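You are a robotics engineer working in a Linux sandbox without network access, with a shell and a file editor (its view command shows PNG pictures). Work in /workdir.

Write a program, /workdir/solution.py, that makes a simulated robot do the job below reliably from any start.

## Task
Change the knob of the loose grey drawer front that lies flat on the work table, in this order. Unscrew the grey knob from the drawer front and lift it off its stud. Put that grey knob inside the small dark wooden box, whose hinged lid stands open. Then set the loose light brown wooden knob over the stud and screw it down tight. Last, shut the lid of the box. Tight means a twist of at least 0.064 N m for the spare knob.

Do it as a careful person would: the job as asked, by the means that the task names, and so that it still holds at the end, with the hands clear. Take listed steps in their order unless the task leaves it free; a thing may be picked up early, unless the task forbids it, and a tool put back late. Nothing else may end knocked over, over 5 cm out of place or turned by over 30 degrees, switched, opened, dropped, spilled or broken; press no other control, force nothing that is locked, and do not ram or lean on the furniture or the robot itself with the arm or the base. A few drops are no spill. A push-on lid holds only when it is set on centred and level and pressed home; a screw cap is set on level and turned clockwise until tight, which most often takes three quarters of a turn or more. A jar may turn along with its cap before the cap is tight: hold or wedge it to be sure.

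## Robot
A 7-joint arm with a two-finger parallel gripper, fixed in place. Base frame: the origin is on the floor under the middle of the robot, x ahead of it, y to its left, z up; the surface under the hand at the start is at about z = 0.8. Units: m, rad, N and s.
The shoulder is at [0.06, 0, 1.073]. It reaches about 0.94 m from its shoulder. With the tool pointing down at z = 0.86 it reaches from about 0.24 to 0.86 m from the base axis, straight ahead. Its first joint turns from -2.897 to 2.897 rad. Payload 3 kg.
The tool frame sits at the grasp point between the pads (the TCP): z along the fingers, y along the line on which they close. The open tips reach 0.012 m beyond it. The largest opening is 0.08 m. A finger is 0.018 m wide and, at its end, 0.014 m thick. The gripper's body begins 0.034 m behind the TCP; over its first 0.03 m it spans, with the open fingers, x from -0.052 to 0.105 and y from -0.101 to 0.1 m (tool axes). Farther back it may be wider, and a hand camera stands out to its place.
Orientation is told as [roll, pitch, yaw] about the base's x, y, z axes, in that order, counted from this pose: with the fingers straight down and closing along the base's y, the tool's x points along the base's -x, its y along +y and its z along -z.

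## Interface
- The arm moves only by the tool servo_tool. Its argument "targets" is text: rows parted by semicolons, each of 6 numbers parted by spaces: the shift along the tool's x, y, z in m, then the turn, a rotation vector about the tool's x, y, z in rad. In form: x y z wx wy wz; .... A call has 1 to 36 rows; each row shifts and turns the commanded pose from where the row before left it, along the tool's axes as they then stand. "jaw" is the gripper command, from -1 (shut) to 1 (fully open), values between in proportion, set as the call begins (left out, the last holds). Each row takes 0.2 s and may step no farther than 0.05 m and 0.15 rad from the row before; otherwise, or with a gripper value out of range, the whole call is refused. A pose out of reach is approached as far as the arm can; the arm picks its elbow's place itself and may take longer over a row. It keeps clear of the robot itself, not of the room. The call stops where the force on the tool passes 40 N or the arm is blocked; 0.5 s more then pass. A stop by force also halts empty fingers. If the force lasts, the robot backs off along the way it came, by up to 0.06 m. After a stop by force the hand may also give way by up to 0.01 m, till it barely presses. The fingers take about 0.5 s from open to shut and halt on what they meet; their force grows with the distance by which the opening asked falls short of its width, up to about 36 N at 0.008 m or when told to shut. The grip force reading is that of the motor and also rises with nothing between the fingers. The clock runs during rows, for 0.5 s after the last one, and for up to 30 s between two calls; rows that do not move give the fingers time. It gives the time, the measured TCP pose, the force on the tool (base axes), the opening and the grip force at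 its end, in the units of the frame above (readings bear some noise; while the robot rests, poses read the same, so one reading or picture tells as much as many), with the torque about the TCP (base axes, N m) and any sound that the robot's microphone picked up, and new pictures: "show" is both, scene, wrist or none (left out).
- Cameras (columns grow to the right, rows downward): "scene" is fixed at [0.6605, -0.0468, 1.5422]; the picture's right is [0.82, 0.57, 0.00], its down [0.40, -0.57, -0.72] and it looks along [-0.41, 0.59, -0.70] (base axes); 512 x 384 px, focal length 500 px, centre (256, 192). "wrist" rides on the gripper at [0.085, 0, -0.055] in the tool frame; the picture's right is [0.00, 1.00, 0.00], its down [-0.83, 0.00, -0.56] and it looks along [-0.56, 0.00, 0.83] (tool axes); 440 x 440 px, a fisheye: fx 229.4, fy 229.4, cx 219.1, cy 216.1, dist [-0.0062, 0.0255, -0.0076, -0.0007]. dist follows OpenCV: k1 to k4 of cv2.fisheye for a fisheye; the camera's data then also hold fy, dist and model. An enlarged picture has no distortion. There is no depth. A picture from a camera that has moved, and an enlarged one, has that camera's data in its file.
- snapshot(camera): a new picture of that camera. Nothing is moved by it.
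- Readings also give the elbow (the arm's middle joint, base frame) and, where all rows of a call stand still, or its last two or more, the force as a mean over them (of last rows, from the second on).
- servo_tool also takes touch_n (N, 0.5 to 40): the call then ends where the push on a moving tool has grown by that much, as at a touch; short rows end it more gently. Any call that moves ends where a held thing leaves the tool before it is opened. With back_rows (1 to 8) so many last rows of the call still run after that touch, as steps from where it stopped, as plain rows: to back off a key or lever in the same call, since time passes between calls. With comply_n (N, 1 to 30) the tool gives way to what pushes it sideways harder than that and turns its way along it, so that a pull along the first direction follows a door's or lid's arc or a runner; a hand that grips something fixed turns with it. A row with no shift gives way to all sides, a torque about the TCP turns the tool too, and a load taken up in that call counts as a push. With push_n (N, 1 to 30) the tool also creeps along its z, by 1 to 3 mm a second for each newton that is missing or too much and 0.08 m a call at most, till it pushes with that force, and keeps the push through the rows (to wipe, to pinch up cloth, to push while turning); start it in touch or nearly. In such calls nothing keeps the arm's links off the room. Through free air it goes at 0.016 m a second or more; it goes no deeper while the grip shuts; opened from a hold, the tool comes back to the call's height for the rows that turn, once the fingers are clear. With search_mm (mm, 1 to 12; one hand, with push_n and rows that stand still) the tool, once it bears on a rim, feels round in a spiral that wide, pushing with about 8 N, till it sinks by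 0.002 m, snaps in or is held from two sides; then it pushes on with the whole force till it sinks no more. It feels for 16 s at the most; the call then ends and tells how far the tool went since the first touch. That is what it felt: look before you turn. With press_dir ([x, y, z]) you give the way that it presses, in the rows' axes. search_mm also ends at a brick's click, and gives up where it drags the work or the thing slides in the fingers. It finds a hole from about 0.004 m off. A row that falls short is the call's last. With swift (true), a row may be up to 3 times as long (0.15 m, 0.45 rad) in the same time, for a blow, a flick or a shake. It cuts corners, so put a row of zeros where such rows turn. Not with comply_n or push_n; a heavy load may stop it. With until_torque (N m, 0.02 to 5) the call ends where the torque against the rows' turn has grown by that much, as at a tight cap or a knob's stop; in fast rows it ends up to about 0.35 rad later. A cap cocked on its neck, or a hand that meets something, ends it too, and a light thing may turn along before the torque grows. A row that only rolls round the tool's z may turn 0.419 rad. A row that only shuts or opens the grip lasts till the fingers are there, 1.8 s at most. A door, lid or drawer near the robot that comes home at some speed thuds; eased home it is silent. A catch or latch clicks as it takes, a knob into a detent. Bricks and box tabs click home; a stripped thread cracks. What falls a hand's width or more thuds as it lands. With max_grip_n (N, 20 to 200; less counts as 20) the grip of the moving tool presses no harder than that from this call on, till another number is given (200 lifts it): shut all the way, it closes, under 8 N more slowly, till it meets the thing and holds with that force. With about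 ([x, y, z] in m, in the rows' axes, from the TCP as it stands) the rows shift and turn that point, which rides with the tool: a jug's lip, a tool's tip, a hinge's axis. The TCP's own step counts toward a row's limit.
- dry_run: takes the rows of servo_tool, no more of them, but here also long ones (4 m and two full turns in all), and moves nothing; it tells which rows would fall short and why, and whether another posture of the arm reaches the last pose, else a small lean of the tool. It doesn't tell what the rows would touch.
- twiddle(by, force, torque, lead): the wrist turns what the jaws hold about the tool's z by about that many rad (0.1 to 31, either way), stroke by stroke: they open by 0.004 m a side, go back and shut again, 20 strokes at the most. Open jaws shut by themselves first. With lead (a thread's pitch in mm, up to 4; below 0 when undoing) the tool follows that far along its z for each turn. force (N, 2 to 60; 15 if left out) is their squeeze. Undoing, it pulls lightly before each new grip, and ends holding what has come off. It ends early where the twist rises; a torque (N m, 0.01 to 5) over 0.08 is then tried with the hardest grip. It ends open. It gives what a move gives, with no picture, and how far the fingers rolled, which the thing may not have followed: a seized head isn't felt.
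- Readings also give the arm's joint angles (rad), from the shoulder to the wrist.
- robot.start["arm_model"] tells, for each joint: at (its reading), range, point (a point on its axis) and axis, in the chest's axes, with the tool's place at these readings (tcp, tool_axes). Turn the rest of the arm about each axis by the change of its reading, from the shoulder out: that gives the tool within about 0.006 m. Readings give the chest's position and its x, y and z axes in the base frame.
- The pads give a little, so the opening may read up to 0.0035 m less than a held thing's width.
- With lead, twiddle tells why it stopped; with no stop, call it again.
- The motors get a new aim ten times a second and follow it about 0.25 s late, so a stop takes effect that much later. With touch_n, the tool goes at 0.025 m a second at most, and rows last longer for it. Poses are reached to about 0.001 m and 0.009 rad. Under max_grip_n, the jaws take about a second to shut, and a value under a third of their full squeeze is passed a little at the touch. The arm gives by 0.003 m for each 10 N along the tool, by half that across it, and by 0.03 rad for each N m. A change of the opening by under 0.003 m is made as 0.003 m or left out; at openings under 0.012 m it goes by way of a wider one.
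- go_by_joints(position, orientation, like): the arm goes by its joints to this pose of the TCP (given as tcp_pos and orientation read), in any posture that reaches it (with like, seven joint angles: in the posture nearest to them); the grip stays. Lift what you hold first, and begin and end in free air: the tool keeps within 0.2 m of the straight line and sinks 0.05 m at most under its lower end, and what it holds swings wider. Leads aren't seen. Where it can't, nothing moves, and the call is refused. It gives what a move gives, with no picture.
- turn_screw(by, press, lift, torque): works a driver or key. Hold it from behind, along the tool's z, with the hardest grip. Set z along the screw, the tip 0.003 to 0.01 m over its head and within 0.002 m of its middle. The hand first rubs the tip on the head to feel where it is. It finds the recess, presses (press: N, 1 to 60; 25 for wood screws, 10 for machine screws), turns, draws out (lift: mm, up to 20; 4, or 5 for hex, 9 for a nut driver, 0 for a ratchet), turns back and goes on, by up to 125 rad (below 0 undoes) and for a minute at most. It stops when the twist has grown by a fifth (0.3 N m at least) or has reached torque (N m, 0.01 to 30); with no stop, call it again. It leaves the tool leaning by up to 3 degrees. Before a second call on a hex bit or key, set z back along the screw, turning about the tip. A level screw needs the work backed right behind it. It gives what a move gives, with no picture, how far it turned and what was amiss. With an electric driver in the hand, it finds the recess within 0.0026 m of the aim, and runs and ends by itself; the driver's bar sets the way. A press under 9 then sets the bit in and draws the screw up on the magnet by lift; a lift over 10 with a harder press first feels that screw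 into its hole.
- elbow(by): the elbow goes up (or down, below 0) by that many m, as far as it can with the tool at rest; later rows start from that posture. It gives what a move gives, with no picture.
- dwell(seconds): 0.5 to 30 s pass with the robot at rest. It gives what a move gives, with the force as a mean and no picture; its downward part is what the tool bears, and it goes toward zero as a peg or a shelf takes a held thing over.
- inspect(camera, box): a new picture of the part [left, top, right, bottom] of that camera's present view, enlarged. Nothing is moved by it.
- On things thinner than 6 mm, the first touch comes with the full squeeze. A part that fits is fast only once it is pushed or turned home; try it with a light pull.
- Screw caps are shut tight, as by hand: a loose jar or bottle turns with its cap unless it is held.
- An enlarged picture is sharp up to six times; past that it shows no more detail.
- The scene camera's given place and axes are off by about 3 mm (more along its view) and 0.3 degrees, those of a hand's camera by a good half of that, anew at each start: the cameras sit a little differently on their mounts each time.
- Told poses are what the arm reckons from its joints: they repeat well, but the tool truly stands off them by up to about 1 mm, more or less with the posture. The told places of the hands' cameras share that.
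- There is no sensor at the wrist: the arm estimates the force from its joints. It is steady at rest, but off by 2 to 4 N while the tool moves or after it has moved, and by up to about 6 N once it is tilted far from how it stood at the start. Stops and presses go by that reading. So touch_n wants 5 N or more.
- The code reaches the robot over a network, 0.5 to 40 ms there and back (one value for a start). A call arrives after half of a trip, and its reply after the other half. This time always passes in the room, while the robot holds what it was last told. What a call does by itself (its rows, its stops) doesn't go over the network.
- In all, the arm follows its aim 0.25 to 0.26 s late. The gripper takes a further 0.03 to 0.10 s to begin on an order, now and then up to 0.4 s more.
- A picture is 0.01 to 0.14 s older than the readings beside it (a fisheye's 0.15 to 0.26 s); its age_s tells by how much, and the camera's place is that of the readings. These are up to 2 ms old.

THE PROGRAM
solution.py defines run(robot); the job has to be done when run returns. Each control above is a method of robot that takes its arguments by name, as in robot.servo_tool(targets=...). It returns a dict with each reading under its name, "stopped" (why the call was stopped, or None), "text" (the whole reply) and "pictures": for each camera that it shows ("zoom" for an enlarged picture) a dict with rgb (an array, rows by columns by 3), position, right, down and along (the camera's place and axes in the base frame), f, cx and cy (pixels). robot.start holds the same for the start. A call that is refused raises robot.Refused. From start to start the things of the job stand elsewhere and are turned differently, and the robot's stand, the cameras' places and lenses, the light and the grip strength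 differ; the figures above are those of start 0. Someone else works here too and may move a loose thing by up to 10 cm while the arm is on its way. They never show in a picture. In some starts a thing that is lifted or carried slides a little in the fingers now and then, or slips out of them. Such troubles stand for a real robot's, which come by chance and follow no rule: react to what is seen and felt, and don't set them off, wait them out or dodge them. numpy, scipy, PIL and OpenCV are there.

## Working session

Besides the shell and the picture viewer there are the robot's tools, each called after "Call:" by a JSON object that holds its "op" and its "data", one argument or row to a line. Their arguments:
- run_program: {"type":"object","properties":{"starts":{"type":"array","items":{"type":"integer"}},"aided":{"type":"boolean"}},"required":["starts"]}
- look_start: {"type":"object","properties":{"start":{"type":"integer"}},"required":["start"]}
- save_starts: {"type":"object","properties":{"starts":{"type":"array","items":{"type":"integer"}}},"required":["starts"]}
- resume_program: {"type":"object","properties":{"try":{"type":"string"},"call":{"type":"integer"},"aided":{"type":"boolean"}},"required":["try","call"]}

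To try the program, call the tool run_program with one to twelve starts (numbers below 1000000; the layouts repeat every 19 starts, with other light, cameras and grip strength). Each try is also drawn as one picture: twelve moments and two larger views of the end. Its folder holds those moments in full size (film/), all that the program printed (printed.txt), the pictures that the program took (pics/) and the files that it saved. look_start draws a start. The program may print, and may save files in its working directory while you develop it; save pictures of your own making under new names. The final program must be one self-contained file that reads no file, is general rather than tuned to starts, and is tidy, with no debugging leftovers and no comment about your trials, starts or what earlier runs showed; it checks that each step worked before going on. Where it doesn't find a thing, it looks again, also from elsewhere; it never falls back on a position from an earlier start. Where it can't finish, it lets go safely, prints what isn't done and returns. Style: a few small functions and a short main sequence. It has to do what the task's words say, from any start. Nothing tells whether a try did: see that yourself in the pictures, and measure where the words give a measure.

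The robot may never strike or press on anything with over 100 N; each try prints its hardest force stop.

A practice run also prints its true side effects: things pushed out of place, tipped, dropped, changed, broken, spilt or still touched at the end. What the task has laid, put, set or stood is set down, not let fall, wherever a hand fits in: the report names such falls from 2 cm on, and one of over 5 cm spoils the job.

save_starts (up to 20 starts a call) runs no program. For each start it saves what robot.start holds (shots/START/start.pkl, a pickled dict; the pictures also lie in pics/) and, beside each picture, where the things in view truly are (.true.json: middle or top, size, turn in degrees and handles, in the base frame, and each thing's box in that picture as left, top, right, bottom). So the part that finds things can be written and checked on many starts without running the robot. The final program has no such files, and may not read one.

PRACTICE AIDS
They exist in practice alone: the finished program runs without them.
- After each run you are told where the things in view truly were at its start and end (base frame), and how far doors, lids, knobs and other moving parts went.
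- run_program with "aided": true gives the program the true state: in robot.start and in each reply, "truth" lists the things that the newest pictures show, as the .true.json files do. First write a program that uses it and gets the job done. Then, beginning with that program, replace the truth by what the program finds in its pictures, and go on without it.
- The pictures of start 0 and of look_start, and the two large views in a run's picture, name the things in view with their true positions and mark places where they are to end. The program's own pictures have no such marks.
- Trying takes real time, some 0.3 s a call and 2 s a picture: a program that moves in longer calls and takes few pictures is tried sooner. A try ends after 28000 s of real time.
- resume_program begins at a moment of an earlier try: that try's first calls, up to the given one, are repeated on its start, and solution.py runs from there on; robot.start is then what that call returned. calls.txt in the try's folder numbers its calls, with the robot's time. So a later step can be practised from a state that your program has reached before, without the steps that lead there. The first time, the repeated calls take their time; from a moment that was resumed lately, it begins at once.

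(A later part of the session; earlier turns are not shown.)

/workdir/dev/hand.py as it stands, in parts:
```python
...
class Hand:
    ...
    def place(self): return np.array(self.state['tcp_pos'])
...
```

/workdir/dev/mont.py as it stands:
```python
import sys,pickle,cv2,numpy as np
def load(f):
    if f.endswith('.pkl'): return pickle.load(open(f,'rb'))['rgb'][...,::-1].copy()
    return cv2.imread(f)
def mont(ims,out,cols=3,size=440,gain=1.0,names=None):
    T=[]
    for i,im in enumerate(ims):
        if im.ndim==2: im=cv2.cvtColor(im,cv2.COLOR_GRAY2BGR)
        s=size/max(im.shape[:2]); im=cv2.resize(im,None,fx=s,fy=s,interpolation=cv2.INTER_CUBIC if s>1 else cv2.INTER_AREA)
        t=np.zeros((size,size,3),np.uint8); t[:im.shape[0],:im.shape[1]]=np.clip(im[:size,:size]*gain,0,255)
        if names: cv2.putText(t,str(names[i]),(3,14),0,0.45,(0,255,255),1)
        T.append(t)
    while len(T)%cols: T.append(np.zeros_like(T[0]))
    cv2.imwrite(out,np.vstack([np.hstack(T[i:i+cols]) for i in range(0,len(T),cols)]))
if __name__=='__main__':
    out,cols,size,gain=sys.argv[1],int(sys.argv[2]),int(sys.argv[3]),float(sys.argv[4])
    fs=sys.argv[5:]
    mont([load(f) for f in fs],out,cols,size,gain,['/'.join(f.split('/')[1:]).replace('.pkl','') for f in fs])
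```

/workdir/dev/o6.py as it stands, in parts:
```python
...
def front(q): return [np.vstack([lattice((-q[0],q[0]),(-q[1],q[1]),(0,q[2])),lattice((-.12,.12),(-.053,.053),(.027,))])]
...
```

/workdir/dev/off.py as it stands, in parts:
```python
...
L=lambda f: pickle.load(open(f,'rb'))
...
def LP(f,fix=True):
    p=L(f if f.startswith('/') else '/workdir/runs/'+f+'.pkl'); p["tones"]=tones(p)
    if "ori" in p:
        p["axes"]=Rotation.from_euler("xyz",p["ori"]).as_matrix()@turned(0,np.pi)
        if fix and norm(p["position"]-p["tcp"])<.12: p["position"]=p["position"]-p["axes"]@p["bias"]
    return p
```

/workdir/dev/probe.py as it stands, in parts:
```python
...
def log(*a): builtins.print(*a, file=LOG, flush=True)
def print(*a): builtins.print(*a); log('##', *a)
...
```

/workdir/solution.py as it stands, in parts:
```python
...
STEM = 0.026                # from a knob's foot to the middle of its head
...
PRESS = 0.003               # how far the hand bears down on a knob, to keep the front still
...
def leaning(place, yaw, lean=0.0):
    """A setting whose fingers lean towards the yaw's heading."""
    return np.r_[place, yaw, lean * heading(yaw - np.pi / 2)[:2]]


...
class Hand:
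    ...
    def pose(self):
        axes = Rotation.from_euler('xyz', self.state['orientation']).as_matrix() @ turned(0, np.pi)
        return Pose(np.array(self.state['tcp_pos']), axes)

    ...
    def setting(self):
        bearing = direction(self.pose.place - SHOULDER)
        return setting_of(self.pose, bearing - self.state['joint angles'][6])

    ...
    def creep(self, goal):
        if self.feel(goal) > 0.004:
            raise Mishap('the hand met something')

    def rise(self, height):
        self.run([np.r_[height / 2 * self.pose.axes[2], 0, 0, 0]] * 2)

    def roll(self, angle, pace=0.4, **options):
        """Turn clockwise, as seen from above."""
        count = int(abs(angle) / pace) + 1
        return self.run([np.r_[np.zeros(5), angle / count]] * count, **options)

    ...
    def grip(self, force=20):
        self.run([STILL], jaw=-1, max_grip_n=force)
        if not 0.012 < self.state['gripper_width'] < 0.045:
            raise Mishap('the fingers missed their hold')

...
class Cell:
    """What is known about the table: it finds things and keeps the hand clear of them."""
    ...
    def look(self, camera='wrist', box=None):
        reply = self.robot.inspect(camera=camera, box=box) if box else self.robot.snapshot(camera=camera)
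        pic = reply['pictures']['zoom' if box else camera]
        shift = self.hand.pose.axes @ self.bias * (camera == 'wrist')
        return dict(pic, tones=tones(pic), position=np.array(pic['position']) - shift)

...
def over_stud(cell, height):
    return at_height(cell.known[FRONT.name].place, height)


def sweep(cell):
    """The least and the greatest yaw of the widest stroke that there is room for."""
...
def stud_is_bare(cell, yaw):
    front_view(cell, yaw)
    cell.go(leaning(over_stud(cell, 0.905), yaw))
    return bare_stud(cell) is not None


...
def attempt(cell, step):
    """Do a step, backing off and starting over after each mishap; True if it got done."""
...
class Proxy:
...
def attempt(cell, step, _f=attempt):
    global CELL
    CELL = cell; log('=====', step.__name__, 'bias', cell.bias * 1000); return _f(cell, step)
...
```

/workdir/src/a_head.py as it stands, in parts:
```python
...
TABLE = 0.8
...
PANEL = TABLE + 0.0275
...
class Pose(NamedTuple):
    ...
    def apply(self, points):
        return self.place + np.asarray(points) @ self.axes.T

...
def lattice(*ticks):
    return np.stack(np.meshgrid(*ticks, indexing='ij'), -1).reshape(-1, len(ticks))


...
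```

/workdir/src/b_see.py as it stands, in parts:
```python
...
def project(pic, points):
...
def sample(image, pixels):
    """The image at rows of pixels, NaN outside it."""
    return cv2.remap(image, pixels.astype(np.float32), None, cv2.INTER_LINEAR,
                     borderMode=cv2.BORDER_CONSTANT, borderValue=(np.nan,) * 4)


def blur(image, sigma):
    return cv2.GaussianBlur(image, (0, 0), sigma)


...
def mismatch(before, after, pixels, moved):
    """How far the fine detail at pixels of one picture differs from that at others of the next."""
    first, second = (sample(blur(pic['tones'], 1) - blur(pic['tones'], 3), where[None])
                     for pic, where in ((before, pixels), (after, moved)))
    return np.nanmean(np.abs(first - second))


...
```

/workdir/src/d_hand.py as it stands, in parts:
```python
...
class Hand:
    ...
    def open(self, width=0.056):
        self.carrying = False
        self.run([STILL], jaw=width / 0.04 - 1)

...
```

View /tmp/a.png

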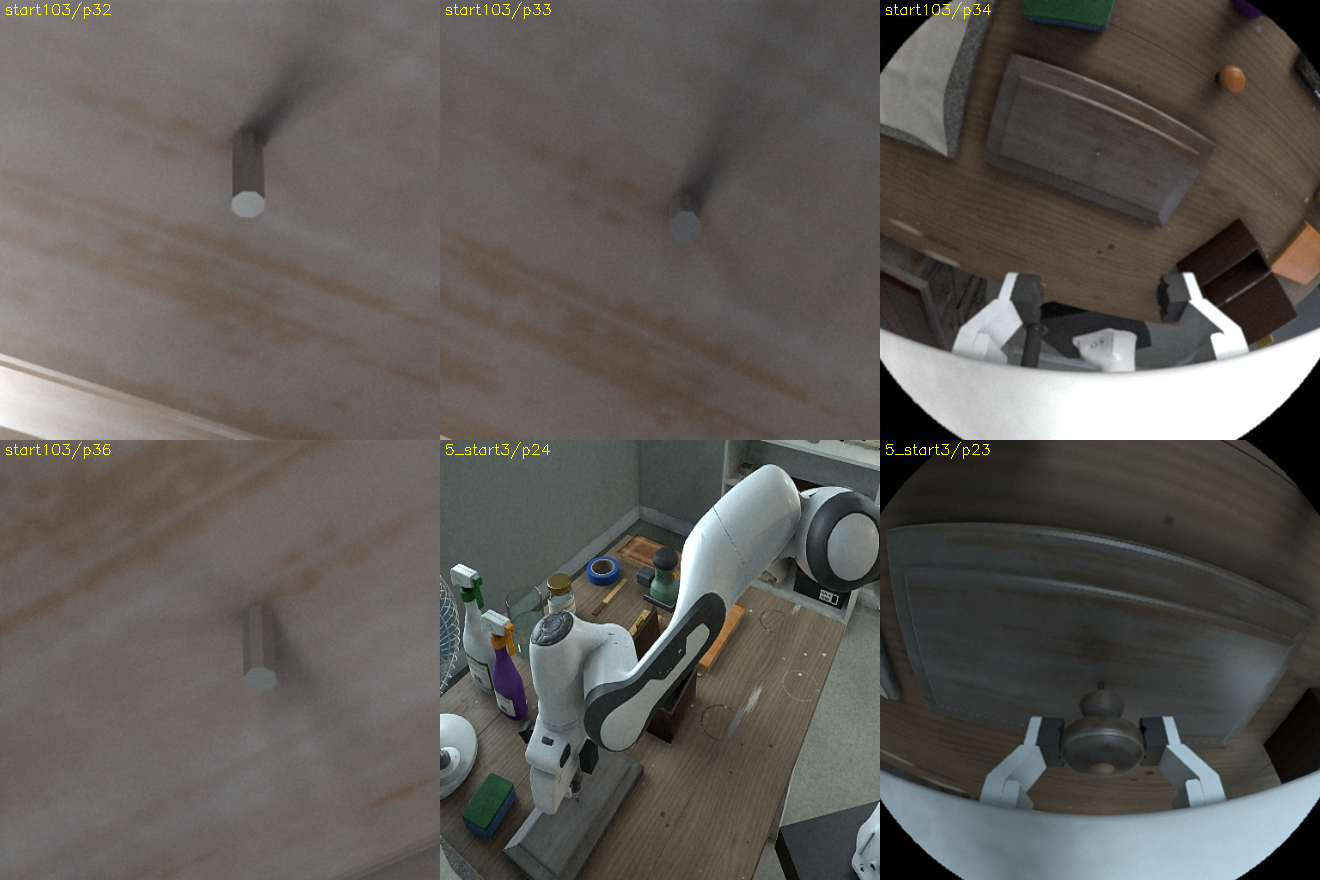

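```bash
cd /workdir; cat > dev/o27.py <<'E'
from off import *
import re,os
out=[]
for d in sorted(glob.glob('/workdir/runs/02[45]_*')):
    if not os.path.exists(d+'/log.txt'): continue
    ls=open(d+'/log.txt').read().split('\n')
    for i,l in enumerate(ls):
        if 'mismatch' in l and 'mismatch' in ls[i+1]:
            ps=[re.search(r'pic (p\d+)',x).group(1) for x in ls[max(0,i-6):i] if ' pic p' in x][-2:]
            a,b=(LP(d+'/'+p+'.pkl') for p in ps)
            ta,tb=(p['truth']['spare drawer front'] for p in (a,b))
            print(d[-12:],ps,l.split()[1],ls[i+1].split()[1],ta['centre'],tb['centre'],ta['yaw'],tb['yaw'],tb.get('tilt'),'%.4f'%(b['tcp'][2]-a['tcp'][2]), a['age_s'] if 'age_s' in a else '')
            out.append((d,ps))
pickle.dump(out,open('/tmp/pairs.pkl','wb'))
E
python3 dev/o27.py; for d in runs/0{19,2}*; do [ -f $d/log.txt ] && grep -m1 "MOVED spare knob" $d/log.txt | cut -c1-100 | sed "s|^|$d|"; done | head -40
```

```text
/024_start18 ['p39', 'p40'] 13.5 8.4 [0.284, 0.687, 0.82] [0.284, 0.686, 0.825] 135.0 135.0 0 0.0053 0.21
025_start101 ['p12', 'p13'] 15.5 13.2 [0.25, 0.652, 0.82] [0.25, 0.652, 0.823] 135.0 135.0 0 0.0032 0.196
025_start101 ['p14', 'p15'] 19.4 11.1 [0.251, 0.652, 0.82] [0.25, 0.651, 0.823] 135.0 135.0 0 0.0031 0.184
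025_start101 ['p16', 'p17'] 13.9 7.9 [0.25, 0.652, 0.82] [0.25, 0.652, 0.823] 135.0 135.0 0 0.0031 0.186
025_start101 ['p18', 'p19'] 15.3 11.2 [0.25, 0.652, 0.82] [0.25, 0.652, 0.822] 135.0 135.0 0 0.0029 0.188
025_start101 ['p20', 'p21'] 17.4 11.7 [0.25, 0.652, 0.82] [0.25, 0.651, 0.823] 135.0 135.0 0 0.0029 0.19
025_start101 ['p22', 'p23'] 10.7 20.6 [0.25, 0.652, 0.82] [0.25, 0.652, 0.82] 135.0 135.0 0 0.0082 0.169
025_start102 ['p12', 'p13'] 16.8 6.5 [0.59, 0.281, 0.82] [0.589, 0.281, 0.823] 90.0 90.0 0 0.0040 0.17
025_start102 ['p14', 'p15'] 15.4 6.5 [0.59, 0.281, 0.82] [0.59, 0.281, 0.822] 90.0 90.0 0 0.0029 0.187
025_start102 ['p16', 'p17'] 15.4 5.9 [0.59, 0.281, 0.82] [0.589, 0.281, 0.822] 90.0 91.0 0 0.0028 0.184
025_start102 ['p18', 'p19'] 12.3 7.4 [0.59, 0.282, 0.82] [0.59, 0.281, 0.823] 91.0 91.0 0 0.0029 0.192
025_start102 ['p20', 'p21'] 15.2 8.5 [0.59, 0.282, 0.82] [0.589, 0.281, 0.823] 91.0 91.0 0 0.0029 0.198
025_start102 ['p22', 'p23'] 6.2 13.6 [0.59, 0.282, 0.82] [0.59, 0.282, 0.82] 91.0 91.0 0 0.0056 0.195
025_start102 ['p40', 'p41'] 10.4 6.6 [0.589, 0.281, 0.82] [0.588, 0.281, 0.825] 90.0 91.0 0 0.0059 0.181
025_start103 ['p12', 'p13'] 16.9 15.9 [0.25, 0.656, 0.82] [0.25, 0.655, 0.822] 135.0 135.0 0 0.0028 0.225
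025_start103 ['p14', 'p15'] 16.6 12.3 [0.25, 0.656, 0.82] [0.25, 0.655, 0.823] 135.0 135.0 0 0.0032 0.21
025_start103 ['p16', 'p17'] 16.5 14.7 [0.25, 0.656, 0.82] [0.25, 0.656, 0.823] 135.0 135.0 0 0.0029 0.218
025_start103 ['p18', 'p19'] 16.3 12.0 [0.25, 0.656, 0.82] [0.25, 0.656, 0.823] 135.0 135.0 0 0.0033 0.204
025_start103 ['p20', 'p21'] 15.4 7.5 [0.25, 0.656, 0.82] [0.25, 0.656, 0.823] 135.0 135.0 0 0.0035 0.211
025_start103 ['p22', 'p23'] 9.2 20.2 [0.25, 0.656, 0.82] [0.25, 0.656, 0.82] 135.0 135.0 0 0.0067 0.215
025_start104 ['p12', 'p13'] 17.6 15.8 [0.32, 0.653, 0.82] [0.32, 0.652, 0.822] 135.0 135.0 0 0.0026 0.205
025_start104 ['p14', 'p15'] 16.6 14.9 [0.32, 0.652, 0.82] [0.32, 0.652, 0.822] 135.0 135.0 0 0.0026 0.201
025_start104 ['p16', 'p17'] 17.5 15.0 [0.32, 0.652, 0.82] [0.321, 0.652, 0.823] 135.0 135.0 0 0.0028 0.212
025_start104 ['p18', 'p19'] 18.2 12.1 [0.32, 0.652, 0.82] [0.32, 0.652, 0.822] 135.0 135.0 0 0.0027 0.197
025_start104 ['p20', 'p21'] 15.5 13.4 [0.32, 0.652, 0.82] [0.321, 0.652, 0.822] 135.0 135.0 0 0.0025 0.196
025_start104 ['p22', 'p23'] 14.4 16.3 [0.32, 0.652, 0.82] [0.32, 0.652, 0.82] 135.0 135.0 0 0.0056 0.202
025_start104 ['p40', 'p41'] 13.8 4.9 [0.32, 0.65, 0.82] [0.32, 0.65, 0.824] 135.0 136.0 0 0.0047 0.219
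025_start105 ['p12', 'p13'] 15.8 12.6 [0.284, 0.62, 0.82] [0.284, 0.62, 0.822] 137.0 137.0 0 0.0029 0.206
025_start105 ['p14', 'p15'] 17.6 15.1 [0.284, 0.621, 0.82] [0.284, 0.62, 0.823] 137.0 137.0 0 0.0033 0.225
025_start105 ['p16', 'p17'] 17.6 15.3 [0.284, 0.621, 0.82] [0.284, 0.62, 0.823] 137.0 137.0 0 0.0031 0.221
025_start105 ['p18', 'p19'] 16.1 13.1 [0.284, 0.621, 0.82] [0.284, 0.62, 0.823] 137.0 137.0 0 0.0029 0.209
025_start105 ['p20', 'p21'] 18.5 15.8 [0.284, 0.621, 0.82] [0.284, 0.62, 0.824] 137.0 137.0 0 0.0039 0.229
025_start105 ['p22', 'p23'] 15.0 18.0 [0.284, 0.621, 0.82] [0.284, 0.621, 0.82] 137.0 137.0 0 0.0048 0.214
025_start105 ['p41', 'p42'] 12.4 7.5 [0.283, 0.622, 0.82] [0.281, 0.622, 0.825] 137.0 137.0 0 0.0048 0.229
/025_start16 ['p12', 'p13'] 16.5 15.3 [0.288, 0.619, 0.82] [0.288, 0.619, 0.823] 135.0 135.0 0 0.0028 0.256
/025_start16 ['p14', 'p15'] 16.2 14.0 [0.288, 0.619, 0.82] [0.288, 0.619, 0.823] 135.0 135.0 0 0.0033 0.252
/025_start16 ['p16', 'p17'] 17.6 14.6 [0.288, 0.619, 0.82] [0.288, 0.619, 0.824] 135.0 135.0 0 0.0041 0.248
/025_start16 ['p18', 'p19'] 18.1 13.4 [0.288, 0.619, 0.82] [0.288, 0.619, 0.824] 135.0 135.0 0 0.0041 0.25
/025_start16 ['p20', 'p21'] 18.1 16.1 [0.288, 0.62, 0.82] [0.288, 0.619, 0.823] 135.0 135.0 0 0.0034 0.256
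/025_start16 ['p22', 'p23'] 15.1 17.2 [0.288, 0.619, 0.82] [0.288, 0.619, 0.82] 135.0 135.0 0 0.0060 0.251
/025_start16 ['p41', 'p42'] 12.7 6.6 [0.288, 0.621, 0.82] [0.287, 0.622, 0.825] 135.0 135.0 0 0.0048 0.249
s/025_start3 ['p12', 'p13'] 15.2 11.0 [0.249, 0.657, 0.82] [0.248, 0.656, 0.822] 136.0 136.0 0 0.0028 0.189
s/025_start3 ['p14', 'p15'] 17.0 8.5 [0.248, 0.657, 0.82] [0.248, 0.656, 0.822] 136.0 136.0 0 0.0026 0.184
s/025_start3 ['p16', 'p17'] 15.1 6.8 [0.249, 0.657, 0.82] [0.248, 0.657, 0.823] 136.0 136.0 0 0.0033 0.184
s/025_start3 ['p18', 'p19'] 14.4 12.2 [0.249, 0.657, 0.82] [0.248, 0.657, 0.822] 136.0 136.0 0 0.0026 0.205
s/025_start3 ['p20', 'p21'] 14.5 9.0 [0.249, 0.657, 0.82] [0.248, 0.657, 0.824] 136.0 136.0 0 0.0040 0.212
s/025_start3 ['p22', 'p23'] 11.8 16.9 [0.248, 0.657, 0.82] [0.248, 0.657, 0.82] 136.0 136.0 0 0.0058 0.19
s/025_start7 ['p12', 'p13'] 12.4 8.1 [0.591, 0.289, 0.82] [0.59, 0.289, 0.823] 91.0 90.0 0 0.0028 0.187
s/025_start7 ['p14', 'p15'] 13.2 7.3 [0.591, 0.289, 0.82] [0.591, 0.288, 0.823] 90.0 90.0 0 0.0028 0.179
s/025_start7 ['p16', 'p17'] 15.7 7.9 [0.591, 0.288, 0.82] [0.59, 0.288, 0.823] 91.0 91.0 0 0.0037 0.195
s/025_start7 ['p18', 'p19'] 18.2 7.5 [0.591, 0.288, 0.82] [0.59, 0.288, 0.823] 91.0 91.0 0 0.0032 0.168
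s/025_start7 ['p20', 'p21'] 13.2 9.3 [0.591, 0.288, 0.82] [0.591, 0.288, 0.823] 91.0 91.0 0 0.0032 0.183
s/025_start7 ['p22', 'p23'] 11.0 18.3 [0.591, 0.288, 0.82] [0.591, 0.288, 0.82] 91.0 91.0 0 0.0060 0.188
s/025_start7 ['p41', 'p42'] 12.5 7.9 [0.592, 0.291, 0.82] [0.592, 0.291, 0.825] 91.0 91.0 0 0.0054 0.19
runs/019_start0   MOVED spare knob [0.439, 0.622, 0.817] 45.0 -> [0.249, 0.585, 0.883] 121.0 0 None
runs/019_start13   MOVED spare knob [0.474, 0.658, 0.817] 45.0 -> [0.339, 0.57, 0.845] -4.0 0 None
runs/019_start14   MOVED spare knob [0.474, 0.658, 0.817] 45.0 -> [0.289, 0.627, 0.883] -177.0 0 None
runs/019_start15   MOVED spare knob [0.439, 0.622, 0.817] 45.0 -> [0.301, 0.538, 0.845] 1.0 0 None
runs/019_start2   MOVED spare knob [0.403, 0.658, 0.817] 45.0 -> [0.215, 0.618, 0.881] -61.0 0 None
runs/019_start6   MOVED spare knob [0.439, 0.693, 0.817] 45.0 -> [0.3, 0.605, 0.845] -1.0 0 None
runs/021_start1   MOVED spare knob [0.438, 0.693, 0.817] 45.0 -> [0.257, 0.658, 0.882] 117.0 0 None
runs/021_start10   MOVED spare knob [0.474, 0.658, 0.817] 45.0 -> [0.285, 0.615, 0.882] 120.0 0 None
runs/021_start11   MOVED spare knob [0.474, 0.587, 0.817] 45.0 -> [0.29, 0.551, 0.882] 109.0 0 None
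runs/021_start12   MOVED spare knob [0.509, 0.693, 0.817] 45.0 -> [0.32, 0.655, 0.882] 147.0 0 None
runs/021_start16   MOVED spare knob [0.474, 0.658, 0.817] 45.0 -> [0.292, 0.623, 0.882] 137.0 0 None
runs/021_start17   MOVED spare knob [0.474, 0.658, 0.817] 45.0 -> [0.288, 0.62, 0.882] 119.0 0 None
runs/021_start5   MOVED spare knob [0.439, 0.693, 0.817] 45.0 -> [0.251, 0.661, 0.883] 154.0 0 None
runs/021_start7   MOVED spare knob [0.75, 0.18, 0.817] 0.0 -> [0.624, 0.298, 0.882] 94.0 0 None
runs/021_start8   MOVED spare knob [0.439, 0.693, 0.817] 45.0 -> [0.251, 0.655, 0.883] 119.0 0 None
runs/021_start9   MOVED spare knob [0.509, 0.693, 0.817] 45.0 -> [0.321, 0.657, 0.882] 149.0 0 None
runs/024_start18   MOVED spare knob [0.474, 0.728, 0.817] 45.0 -> [0.335, 0.638, 0.845] -14.0 0 None
runs/025_start101   MOVED spare knob [0.438, 0.693, 0.817] 45.0 -> [0.264, 0.621, 0.847] 85.0 139 None
runs/025_start102   MOVED spare knob [0.75, 0.18, 0.817] 0.0 -> [0.589, 0.283, 0.882] 94.0 0 None
runs/025_start104   MOVED spare knob [0.509, 0.693, 0.817] 45.0 -> [0.318, 0.653, 0.882] 119.0 0 None
runs/025_start105   MOVED spare knob [0.474, 0.658, 0.817] 45.0 -> [0.284, 0.622, 0.883] 120.0 0 None
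runs/025_start16   MOVED spare knob [0.474, 0.658, 0.817] 45.0 -> [0.289, 0.621, 0.882] 137.0 0 None
runs/025_start7   MOVED spare knob [0.75, 0.18, 0.817] 0.0 -> [0.592, 0.289, 0.882] 94.0 0 None
```

```bash
cd /workdir; cat > dev/o28.py <<'E'
from off import *
pairs=L('/tmp/pairs.pkl'); ims=[]
def top(pic,front,lift,mask=None):
    pts=front.apply(lattice(np.arange(-0.14,0.14,0.001),np.arange(-0.076,0.076,0.001),[PANEL-TABLE+lift])).reshape(280,-1,3)
    px=project(pic,pts); im=sample(pic['tones'][...,0].copy(),px); im[px[...,1]>pic['cy']-15]=np.nan
    return np.nan_to_num(blur(im,S1)-blur(im,S2)).clip(-C,C)
S1,S2,C=map(float,sys.argv[1:4])
for d,ps in pairs:
    a,b=(LP(d+'/'+p+'.pkl') for p in ps); front=Pose(*a['known']['drawer front']); dz=b['tcp'][2]-a['tcp'][2]
    A=top(a,front,0); r=[]
    for lift in np.arange(-.002,.0081,.001):
        B=top(b,front,lift); r.append(cv2.matchTemplate(B,A[3:-3,3:-3],cv2.TM_CCORR_NORMED).max())
    hang=b['truth']['spare drawer front']['centre'][2]>.821
    print(d[-9:],ps[0],'HANG' if hang else 'free','%.1f'%(dz*1000),np.array(r),np.argmax(r)-2)
    if ps[0] in('p12','p22') and d[-3:] in ('103','t16','104'): ims.append(np.hstack([A,top(b,front,0),top(b,front,dz)]))
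cv2.imwrite('/tmp/a.png',np.clip(128+np.vstack([np.hstack(ims[:3]),np.hstack(ims[3:6])])*127/C,0,255).astype(np.uint8))
E
python3 dev/o28.py 1 4 0.05
```

```text
4_start18 p39 HANG 5.3 [0.82 0.8  0.84 0.87 0.85 0.89 0.93 0.89 0.93 0.9  0.87] 6
_start101 p12 HANG 3.2 [0.83 0.85 0.85 0.9  0.92 0.9  0.88 0.89 0.85 0.79 0.77] 2
_start101 p14 HANG 3.1 [0.84 0.85 0.85 0.89 0.91 0.88 0.88 0.87 0.83 0.78 0.77] 2
_start101 p16 HANG 3.1 [0.83 0.88 0.9  0.9  0.96 0.97 0.91 0.9  0.89 0.85 0.79] 3
_start101 p18 HANG 2.9 [0.83 0.85 0.84 0.89 0.92 0.9  0.87 0.88 0.84 0.78 0.77] 2
_start101 p20 HANG 2.9 [0.79 0.83 0.86 0.86 0.86 0.89 0.88 0.82 0.8  0.78 0.74] 3
_start101 p22 free 8.2 [0.77 0.81 0.83 0.82 0.78 0.81 0.81 0.78 0.73 0.72 0.7 ] 0
_start102 p12 HANG 4.0 [0.87 0.9  0.9  0.92 0.95 0.96 0.91 0.93 0.91 0.85 0.84] 3
_start102 p14 HANG 2.9 [0.87 0.87 0.91 0.94 0.94 0.91 0.93 0.91 0.84 0.84 0.82] 2
_start102 p16 HANG 2.8 [0.85 0.89 0.89 0.91 0.95 0.93 0.88 0.9  0.88 0.84 0.82] 2
_start102 p18 HANG 2.9 [0.86 0.9  0.92 0.9  0.94 0.96 0.92 0.89 0.89 0.85 0.8 ] 3
_start102 p20 HANG 2.9 [0.86 0.86 0.91 0.93 0.91 0.92 0.94 0.89 0.85 0.85 0.81] 4
_start102 p22 free 5.6 [0.85 0.87 0.91 0.91 0.88 0.89 0.89 0.87 0.82 0.78 0.79] 1
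_start102 p40 HANG 5.9 [0.84 0.85 0.89 0.89 0.91 0.94 0.91 0.96 0.96 0.95 0.95] 5
_start103 p12 HANG 2.8 [0.7  0.71 0.72 0.71 0.69 0.7  0.7  0.65 0.61 0.59 0.55] 0
_start103 p14 HANG 3.2 [0.79 0.81 0.81 0.84 0.86 0.86 0.85 0.84 0.82 0.79 0.72] 3
_start103 p16 HANG 2.9 [0.72 0.74 0.75 0.76 0.76 0.74 0.75 0.74 0.68 0.66 0.64] 1
_start103 p18 HANG 3.3 [0.79 0.8  0.83 0.83 0.86 0.88 0.88 0.84 0.84 0.82 0.76] 4
_start103 p20 HANG 3.5 [0.81 0.85 0.9  0.9  0.9  0.95 0.96 0.9  0.88 0.88 0.83] 4
_start103 p22 free 6.7 [0.83 0.82 0.84 0.87 0.89 0.85 0.85 0.86 0.84 0.79 0.76] 2
_start104 p12 HANG 2.6 [0.67 0.7  0.69 0.69 0.71 0.7  0.66 0.68 0.66 0.62 0.57] 2
_start104 p14 HANG 2.6 [0.73 0.75 0.75 0.76 0.78 0.78 0.72 0.73 0.71 0.66 0.6 ] 2
_start104 p16 HANG 2.8 [0.63 0.63 0.62 0.64 0.65 0.63 0.64 0.64 0.6  0.56 0.55] 2
_start104 p18 HANG 2.7 [0.76 0.77 0.76 0.78 0.78 0.77 0.76 0.74 0.71 0.66 0.64] 2
_start104 p20 HANG 2.5 [0.72 0.74 0.76 0.75 0.75 0.78 0.75 0.69 0.68 0.67 0.63] 3
_start104 p22 free 5.6 [0.72 0.72 0.71 0.69 0.69 0.68 0.65 0.6  0.59 0.57 0.53] -1
_start104 p40 HANG 4.7 [0.79 0.84 0.86 0.88 0.92 0.9  0.97 0.95 0.95 0.93 0.88] 4
_start105 p12 HANG 2.9 [0.77 0.79 0.79 0.82 0.84 0.84 0.8  0.81 0.78 0.74 0.7 ] 2
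_start105 p14 HANG 3.3 [0.65 0.66 0.66 0.68 0.7  0.7  0.67 0.68 0.67 0.65 0.62] 3
_start105 p16 HANG 3.1 [0.63 0.64 0.66 0.67 0.66 0.68 0.69 0.67 0.65 0.64 0.62] 4
_start105 p18 HANG 2.9 [0.74 0.75 0.75 0.79 0.81 0.79 0.79 0.79 0.76 0.73 0.71] 2
_start105 p20 HANG 3.9 [0.6  0.62 0.64 0.64 0.65 0.67 0.66 0.64 0.65 0.63 0.61] 3
_start105 p22 free 4.8 [0.67 0.68 0.69 0.69 0.66 0.66 0.65 0.64 0.61 0.59 0.58] 0
_start105 p41 HANG 4.8 [0.79 0.82 0.85 0.83 0.87 0.91 0.89 0.92 0.94 0.89 0.87] 6
5_start16 p12 HANG 2.8 [0.67 0.66 0.68 0.7  0.69 0.68 0.7  0.67 0.63 0.63 0.6 ] 1
5_start16 p14 HANG 3.3 [0.7  0.71 0.72 0.74 0.75 0.74 0.74 0.75 0.71 0.66 0.65] 2
5_start16 p16 HANG 4.1 [0.65 0.68 0.69 0.68 0.71 0.72 0.71 0.69 0.7  0.68 0.64] 3
5_start16 p18 HANG 4.1 [0.69 0.69 0.69 0.72 0.73 0.73 0.73 0.75 0.74 0.7  0.69] 5
5_start16 p20 HANG 3.4 [0.57 0.59 0.59 0.6  0.62 0.62 0.61 0.6  0.6  0.59 0.57] 3
5_start16 p22 free 6.0 [0.65 0.64 0.63 0.64 0.63 0.62 0.6  0.59 0.58 0.56 0.52] -2
5_start16 p41 HANG 4.8 [0.85 0.85 0.85 0.9  0.9  0.89 0.94 0.95 0.91 0.93 0.91] 5
25_start3 p12 HANG 2.8 [0.8  0.84 0.87 0.86 0.87 0.89 0.88 0.82 0.82 0.79 0.75] 3
25_start3 p14 HANG 2.6 [0.84 0.87 0.86 0.91 0.94 0.92 0.92 0.93 0.89 0.82 0.82] 2
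25_start3 p16 HANG 3.3 [0.85 0.84 0.9  0.94 0.93 0.95 0.95 0.91 0.85 0.85 0.82] 4
25_start3 p18 HANG 2.6 [0.79 0.8  0.81 0.85 0.86 0.84 0.83 0.81 0.77 0.73 0.69] 2
25_start3 p20 HANG 4.0 [0.79 0.83 0.84 0.84 0.9  0.92 0.91 0.9  0.9  0.85 0.79] 3
25_start3 p22 free 5.8 [0.76 0.74 0.77 0.77 0.75 0.71 0.71 0.69 0.66 0.62 0.61] 1
25_start7 p12 HANG 2.8 [0.86 0.89 0.89 0.91 0.95 0.95 0.89 0.9  0.88 0.83 0.77] 2
25_start7 p14 HANG 2.8 [0.83 0.89 0.91 0.91 0.94 0.96 0.94 0.88 0.88 0.86 0.81] 3
25_start7 p16 HANG 3.7 [0.85 0.86 0.88 0.93 0.94 0.92 0.95 0.93 0.88 0.85 0.84] 4
25_start7 p18 HANG 3.2 [0.83 0.85 0.9  0.92 0.9  0.95 0.95 0.9  0.9  0.9  0.86] 4
25_start7 p20 HANG 3.2 [0.83 0.86 0.86 0.89 0.92 0.92 0.87 0.89 0.86 0.81 0.76] 2
25_start7 p22 free 6.0 [0.79 0.78 0.81 0.8  0.78 0.75 0.76 0.74 0.7  0.66 0.65] 0
25_start7 p41 HANG 5.4 [0.82 0.84 0.82 0.88 0.9  0.88 0.93 0.95 0.9  0.92 0.91] 5
```

View /tmp/a.png

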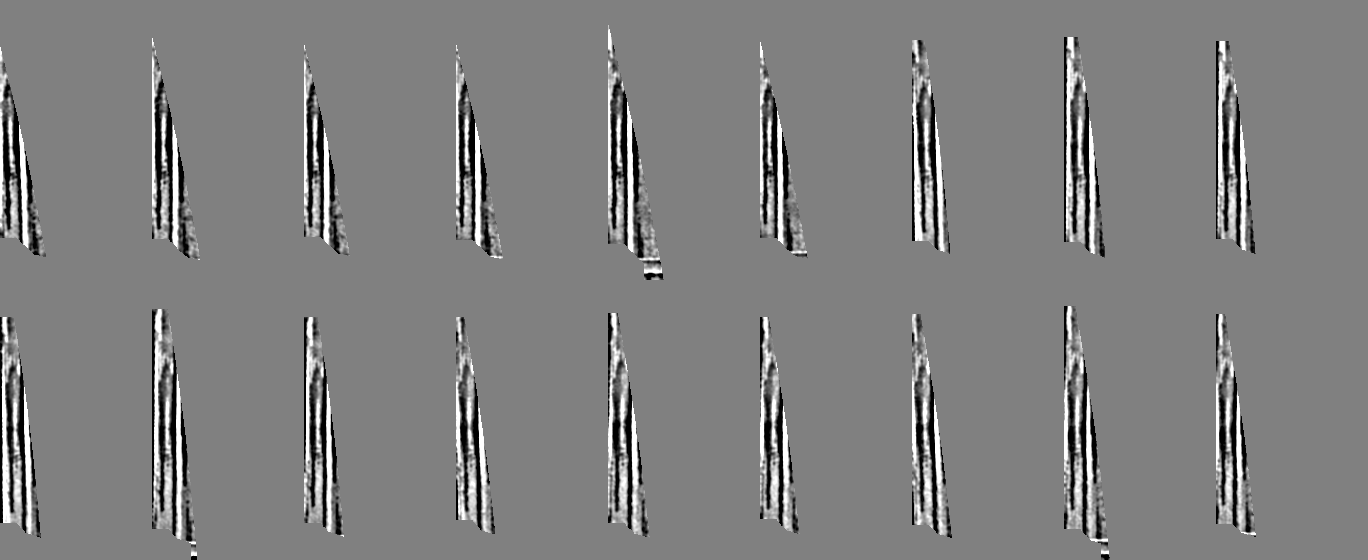

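```bash
cd /workdir; cat dev/build.sh; cp -r src /tmp/src_025; cat > dev/lifttest.py <<'E'


def _lift(cell):
    hand = cell.hand
    low, high = sweep(cell)
    stud_is_bare(cell, low)
    hand.creep(leaning(over_stud(cell, PANEL + STEM), low))
    for yaw in np.linspace(low, high, 6):
        hand.open(); hand.roll(hand.setting[3] - yaw); hand.rise(PANEL + STEM - hand.pose.place[2])
        log('PAIR free'); cell.look(); hand.rise(0.012); cell.look(); hand.rise(-0.012)
        hand.grip(); hand.rise(-PRESS)
        log('PAIR hang'); cell.look(); hand.rise(PRESS + 0.012); cell.look(); hand.rise(-0.012)
    hand.open(); hand.rise(0.05)
def run(robot):
    cell = Cell(Proxy(robot))
    attempt(cell, survey); attempt(cell, _lift)
E
dev/build.sh probe; cat dev/lifttest.py >> solution.py
```

```text
#!/bin/bash
cd /workdir; cat src/[a-z]_*.py > solution.py
for f in "$@"; do cat dev/$f.py >> solution.py; done
python3 -c "import ast;ast.parse(open('solution.py').read())"; wc -l solution.py
1129 solution.py
```

Call:
{"op": "run_program", "data": {
  "starts": [16,103,104,105],
  "aided": true
}}

```text
start 16: the program ran to its end; ended at 133 s after 115 calls; force stops 0; side effects: none; picture: runs/026_start16/film.png
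truly, at the start (base frame, m): spare drawer front middle [0.287, 0.619, 0.82], turned 135.0 degrees; wooden knob middle [0.287, 0.619, 0.845], turned 135.0 degrees; keepsake box middle [0.503, 0.363, 0.837], turned -120.0 degrees; keepsake box lid middle [0.56, 0.329, 0.925], turned to 100.0 degrees (shut 0.0, open 100.0)
truly, at the end (base frame, m): spare drawer front middle [0.288, 0.619, 0.82], turned 135.0 degrees; wooden knob middle [0.288, 0.619, 0.845], turned 135.0 degrees; keepsake box middle [0.503, 0.363, 0.837], turned -120.0 degrees; keepsake box lid middle [0.56, 0.329, 0.925], turned to 100.0 degrees (shut 0.0, open 100.0); spare knob middle [0.474, 0.658, 0.817], turned 45.0 degrees; cleaning sponge middle [0.325, 0.806, 0.816]; linen spray bottle trigger middle [0.53, 0.742, 0.98], turned to -0.0 degrees (shut 0.0, open 20.0); linen spray bottle middle [0.552, 0.764, 0.912], turned 45.0 degrees; desk fan speed dial middle [0.421, 0.908, 0.847], turned to 0.0 degrees (shut 0.0, open 120.0); desk fan vanes middle [0.441, 0.929, 1.065], turned to 0.0 degrees (shut 0.0, open 180.0); desk fan middle [0.47, 0.958, 0.999], turned -45.0 degrees; pressing mat middle [0.074, 0.937, 0.806], turned 45.0 degrees; linen dresser mat middle [0.074, 0.939, 0.813], its own corners [[0.079, 0.704, 0.815], [0.292, 0.91, 0.813], [0.072, 1.152, 0.815], [-0.14, 0.947, 0.813]], 100% lying open; surface cleaner bottle trigger middle [0.625, 0.808, 1.025], turned to -0.0 degrees (shut 0.0, open 20.0); paint brush middle [0.697, 0.597, 0.808], turned 133.0 degrees; surface cleaner bottle middle [0.651, 0.834, 0.935], turned 45.0 degrees
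truly, parts that move: keepsake box lid turns from 0 (shut) to 100 (open) degrees: 100 at the start, 100 to 100 on the way, 100 at the end; linen spray bottle trigger turns from 0 (shut) to 20 (open) degrees: -0 at the start, -0 to -0 on the way, -0 at the end; desk fan vanes turns from 0 (shut) to 180 (open) degrees: 0 at the start, 0 to 0 on the way, 0 at the end; surface cleaner bottle trigger turns from 0 (shut) to 20 (open) degrees: -0 at the start, -0 to -0 on the way, -0 at the end; sander switch slides from 0 (shut) to 14 (open) mm: 0 at the start, 0 to 0 on the way, 0 at the end; desk fan speed dial turns from 0 (shut) to 120 (open) degrees: 0 at the start, 0 to 0 on the way, 0 at the end

start 103: the program ran to its end; ended at 134 s after 115 calls; force stops 0; side effects: none; picture: runs/026_start103/film.png
truly, at the start (base frame, m): spare drawer front middle [0.251, 0.654, 0.82], turned 135.0 degrees; wooden knob middle [0.251, 0.654, 0.845], turned 135.0 degrees; keepsake box middle [0.395, 0.379, 0.837], turned -155.0 degrees; keepsake box lid middle [0.423, 0.319, 0.925], turned to 100.0 degrees (shut 0.0, open 100.0)
truly, at the end (base frame, m): spare drawer front middle [0.251, 0.657, 0.82], turned 135.0 degrees; wooden knob middle [0.251, 0.657, 0.845], turned 135.0 degrees; keepsake box middle [0.395, 0.379, 0.837], turned -155.0 degrees; keepsake box lid middle [0.423, 0.319, 0.925], turned to 100.0 degrees (shut 0.0, open 100.0); spare knob middle [0.439, 0.693, 0.817], turned 45.0 degrees; cleaning sponge middle [0.29, 0.841, 0.816]; linen spray bottle trigger middle [0.495, 0.777, 0.98], turned to -0.0 degrees (shut 0.0, open 20.0); linen spray bottle middle [0.516, 0.799, 0.912], turned 45.0 degrees; desk fan speed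 dial middle [0.385, 0.944, 0.847], turned to 0.0 degrees (shut 0.0, open 120.0); desk fan vanes middle [0.406, 0.964, 1.065], turned to 0.0 degrees (shut 0.0, open 180.0); desk fan middle [0.435, 0.993, 0.999], turned -45.0 degrees; pressing mat middle [0.039, 0.972, 0.806], turned 45.0 degrees; linen dresser mat middle [0.039, 0.975, 0.813], its own corners [[0.044, 0.739, 0.815], [0.257, 0.945, 0.813], [0.037, 1.188, 0.815], [-0.176, 0.982, 0.813]], 100% lying open; surface cleaner bottle trigger middle [0.589, 0.844, 1.025], turned to -0.0 degrees (shut 0.0, open 20.0); paint brush middle [0.661, 0.633, 0.808], turned 133.0 degrees; surface cleaner bottle middle [0.615, 0.87, 0.935], turned 45.0 degrees
truly, parts that move: keepsake box lid turns from 0 (shut) to 100 (open) degrees: 100 at the start, 100 to 100 on the way, 100 at the end; linen spray bottle trigger turns from 0 (shut) to 20 (open) degrees: -0 at the start, -0 to -0 on the way, -0 at the end; desk fan vanes turns from 0 (shut) to 180 (open) degrees: 0 at the start, 0 to 0 on the way, 0 at the end; surface cleaner bottle trigger turns from 0 (shut) to 20 (open) degrees: -0 at the start, -0 to -0 on the way, -0 at the end; sander switch slides from 0 (shut) to 14 (open) mm: 0 at the start, 0 to 0 on the way, 0 at the end; desk fan speed dial turns from 0 (shut) to 120 (open) degrees: 0 at the start, 0 to 0 on the way, 0 at the end

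start 104: the program ran to its end; ended at 128 s after 115 calls; force stops 0; side effects: none; picture: runs/026_start104/film.png
truly, at the start (base frame, m): spare drawer front middle [0.322, 0.654, 0.82], turned 135.0 degrees; wooden knob middle [0.322, 0.654, 0.845], turned 135.0 degrees; keepsake box middle [0.468, 0.434, 0.837], turned -75.0 degrees; keepsake box lid middle [0.532, 0.451, 0.925], turned to 100.0 degrees (shut 0.0, open 100.0); wood chip middle [0.589, 0.303, 0.802], turned 62.0 degrees
truly, at the end (base frame, m): spare drawer front middle [0.32, 0.651, 0.82], turned 135.0 degrees; wooden knob middle [0.32, 0.651, 0.845], turned 135.0 degrees; keepsake box middle [0.468, 0.434, 0.837], turned -75.0 degrees; keepsake box lid middle [0.532, 0.451, 0.925], turned to 100.0 degrees (shut 0.0, open 100.0); spare knob middle [0.509, 0.693, 0.817], turned 45.0 degrees; cleaning sponge middle [0.361, 0.841, 0.816]; linen spray bottle trigger middle [0.565, 0.777, 0.98], turned to -0.0 degrees (shut 0.0, open 20.0); linen spray bottle middle [0.587, 0.799, 0.912], turned 45.0 degrees; pressing mat middle [0.11, 0.972, 0.806], turned 45.0 degrees; linen dresser mat middle [0.11, 0.975, 0.813], its own corners [[0.114, 0.739, 0.815], [0.328, 0.945, 0.813], [0.108, 1.188, 0.815], [-0.105, 0.982, 0.813]], 100% lying open; wood chip middle [0.589, 0.303, 0.802], turned 62.0 degrees
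truly, parts that move: keepsake box lid turns from 0 (shut) to 100 (open) degrees: 100 at the start, 100 to 100 on the way, 100 at the end; linen spray bottle trigger turns from 0 (shut) to 20 (open) degrees: -0 at the start, -0 to -0 on the way, -0 at the end; surface cleaner bottle trigger turns from 0 (shut) to 20 (open) degrees: -0 at the start, -0 to -0 on the way, -0 at the end; desk fan vanes turns from 0 (shut) to 180 (open) degrees: 0 at the start, 0 to 0 on the way, 0 at the end; desk fan speed dial turns from 0 (shut) to 120 (open) degrees: 0 at the start, 0 to 0 on the way, 0 at the end

start 105: the program ran to its end; ended at 132 s after 115 calls; force stops 0; side effects: none; picture: runs/026_start105/film.png
truly, at the start (base frame, m): spare drawer front middle [0.287, 0.619, 0.82], turned 135.0 degrees; wooden knob middle [0.287, 0.619, 0.845], turned 135.0 degrees; keepsake box middle [0.389, 0.375, 0.837], turned 122.0 degrees; keepsake box lid middle [0.333, 0.339, 0.925], turned to 100.0 degrees (shut 0.0, open 100.0)
truly, at the end (base frame, m): spare drawer front middle [0.283, 0.619, 0.82], turned 135.0 degrees; wooden knob middle [0.283, 0.619, 0.845], turned 135.0 degrees; keepsake box middle [0.389, 0.375, 0.837], turned 122.0 degrees; keepsake box lid middle [0.333, 0.339, 0.925], turned to 100.0 degrees (shut 0.0, open 100.0); cleaning sponge middle [0.325, 0.806, 0.816]; spare knob middle [0.474, 0.658, 0.817], turned 45.0 degrees; linen spray bottle trigger middle [0.53, 0.742, 0.98], turned to -0.0 degrees (shut 0.0, open 20.0); linen spray bottle middle [0.552, 0.764, 0.912], turned 45.0 degrees; pressing mat middle [0.074, 0.937, 0.806], turned 45.0 degrees; linen dresser mat middle [0.074, 0.939, 0.813], its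 own corners [[0.079, 0.704, 0.815], [0.292, 0.91, 0.813], [0.072, 1.152, 0.815], [-0.14, 0.947, 0.813]], 100% lying open
truly, parts that move: keepsake box lid turns from 0 (shut) to 100 (open) degrees: 100 at the start, 100 to 100 on the way, 100 at the end; linen spray bottle trigger turns from 0 (shut) to 20 (open) degrees: -0 at the start, -0 to -0 on the way, -0 at the end; surface cleaner bottle trigger turns from 0 (shut) to 20 (open) degrees: -0 at the start, -0 to -0 on the way, -0 at the end; desk fan vanes turns from 0 (shut) to 180 (open) degrees: 0 at the start, 0 to 0 on the way, 0 at the end; desk fan speed dial turns from 0 (shut) to 120 (open) degrees: 0 at the start, 0 to 0 on the way, 0 at the end
```

```bash
cd /workdir; cat > dev/o29.py <<'E'
from off import *
import re
def likeness(before, after, pixels, moved, S1=1,S2=3,R=3):
    first, second = (blur(pic['tones'][...,0], S1) - blur(pic['tones'][...,0], S2) for pic in (before, after))
    first, second = first.clip(-C,C), second.clip(-C,C)
    a=np.nan_to_num(sample(first, pixels[None]))
    return max(cv2.matchTemplate(a, np.nan_to_num(sample(second,(moved+s)[None])),cv2.TM_CCORR_NORMED)[0,0] for s in lattice(*[np.arange(-R,R+.1)]*2))
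S1,S2,C,R=map(float,sys.argv[1:5])
for d in sorted(glob.glob('/workdir/runs/026_*')):
    ls=open(d+'/log.txt').read().split('\n'); o={'free':[],'hang':[]}
    for i,l in enumerate(ls):
        if l.startswith('PAIR'):
            ps=[re.search(r'pic (p\d+)',x).group(1) for x in ls[i:i+6] if ' pic p' in x][:2]
            before,after=(LP(d+'/'+p+'.pkl') for p in ps); front=Pose(*before['known']['drawer front'])
            face=front.apply(lattice(np.arange(-0.14, 0.14, 0.002), np.arange(-0.076, 0.077, 0.001), [PANEL - TABLE]))
            face = face[project(before, face)[:, 1] < before['cy'] + 10]
            px=project(before,face)
            st,ca=(mismatch(before,after,px,project(p,face))*1000 for p in (after,before))
            s2,c2=(likeness(before,after,px,project(p,face),S1,S2,R) for p in (after,before))
            o[l.split()[1]].append('%.0f %4.1f/%4.1f %.2f/%.2f'%((after['tcp'][2]-before['tcp'][2])*1000,st,ca,s2,c2))
    for k in o: print(d[-3:],k,' | '.join(o[k]))
E
python3 dev/o29.py 1 3 0.02 3; python3 dev/o29.py 1.5 4 0.01 3
```

```text
103 free 12  9.2/14.7 0.54/0.10 | 12  9.0/15.0 0.57/0.11 | 12  9.1/13.5 0.47/0.16 | 12  8.5/14.5 0.58/0.07 | 11  7.5/14.9 0.70/0.20 | 12  8.7/18.4 0.67/0.05
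103 hang 13  9.5/15.0 0.50/0.09 | 12 15.2/ 9.1 0.06/0.58 | 12 11.7/ 7.0 0.09/0.61 | 11 13.6/ 6.5 0.01/0.72 | 11 14.4/ 6.0 0.17/0.81 | 11 18.6/ 6.7 0.05/0.78
104 free 13  7.7/12.1 0.54/0.14 | 12  6.7/16.4 0.70/0.07 | 12  5.6/10.9 0.65/0.18 | 11  7.0/12.1 0.71/0.08 | 12  7.7/15.7 0.75/0.12 | 12  7.6/18.5 0.74/0.03
104 hang 12 11.0/ 6.5 0.16/0.69 | 11 15.5/ 6.4 0.05/0.81 | 11  9.4/ 4.9 0.16/0.77 | 12 11.2/ 5.2 0.09/0.75 | 11 15.3/ 5.7 0.12/0.83 | 16 11.9/17.5 0.70/0.03
105 free 12  8.5/13.9 0.51/0.11 | 11  8.2/16.8 0.64/0.06 | 13  8.4/13.3 0.49/0.17 | 12  8.2/13.7 0.59/0.10 | 11  8.0/16.7 0.70/0.13 | 11  9.0/18.2 0.67/0.06
105 hang 11 11.2/ 8.5 0.10/0.57 | 12 16.9/ 8.3 0.04/0.65 | 12 10.6/ 6.5 0.10/0.64 | 12 12.7/ 7.0 0.08/0.65 | 11 15.9/ 8.0 0.13/0.69 | 11 20.0/ 8.0 -0.03/0.75
t16 free 12  7.9/12.4 0.53/0.10 | 12  7.6/15.9 0.67/0.05 | 12  6.4/11.1 0.64/0.17 | 12  7.3/11.4 0.53/0.13 | 12  7.0/15.1 0.71/0.13 | 12  7.7/17.6 0.70/0.05
t16 hang 11 10.3/ 7.5 0.13/0.62 | 12 16.0/ 5.9 0.01/0.78 | 12 10.0/ 5.4 0.15/0.69 | 12 10.8/ 5.7 0.06/0.70 | 12 13.8/ 5.8 0.11/0.83 | 12 18.4/ 6.8 -0.03/0.79
103 free 12  9.2/14.7 0.60/0.12 | 12  9.0/15.0 0.64/0.11 | 12  9.1/13.5 0.58/0.09 | 12  8.5/14.5 0.65/0.02 | 11  7.5/14.9 0.77/0.16 | 12  8.7/18.4 0.73/0.04
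103 hang 13  9.5/15.0 0.58/0.12 | 12 15.2/ 9.1 0.10/0.68 | 12 11.7/ 7.0 0.08/0.68 | 11 13.6/ 6.5 -0.03/0.76 | 11 14.4/ 6.0 0.20/0.85 | 11 18.6/ 6.7 0.08/0.81
104 free 13  7.7/12.1 0.65/0.15 | 12  6.7/16.4 0.73/0.04 | 12  5.6/10.9 0.71/0.15 | 11  7.0/12.1 0.76/0.05 | 12  7.7/15.7 0.79/0.15 | 12  7.6/18.5 0.79/0.07
104 hang 12 11.0/ 6.5 0.11/0.75 | 11 15.5/ 6.4 -0.01/0.84 | 11  9.4/ 4.9 0.12/0.82 | 12 11.2/ 5.2 0.07/0.78 | 11 15.3/ 5.7 0.18/0.85 | 16 11.9/17.5 0.74/0.11
105 free 12  8.5/13.9 0.60/0.15 | 11  8.2/16.8 0.69/0.03 | 13  8.4/13.3 0.58/0.12 | 12  8.2/13.7 0.67/0.07 | 11  8.0/16.7 0.75/0.12 | 11  9.0/18.2 0.74/0.10
105 hang 11 11.2/ 8.5 0.07/0.66 | 12 16.9/ 8.3 0.05/0.71 | 12 10.6/ 6.5 0.09/0.70 | 12 12.7/ 7.0 0.05/0.70 | 11 15.9/ 8.0 0.13/0.77 | 11 20.0/ 8.0 -0.01/0.80
t16 free 12  7.9/12.4 0.63/0.13 | 12  7.6/15.9 0.72/0.06 | 12  6.4/11.1 0.70/0.09 | 12  7.3/11.4 0.62/0.12 | 12  7.0/15.1 0.76/0.14 | 12  7.7/17.6 0.76/0.11
t16 hang 11 10.3/ 7.5 0.11/0.68 | 12 16.0/ 5.9 0.10/0.81 | 12 10.0/ 5.4 0.11/0.75 | 12 10.8/ 5.7 0.07/0.74 | 12 13.8/ 5.8 0.12/0.85 | 12 18.4/ 6.8 -0.02/0.84
```

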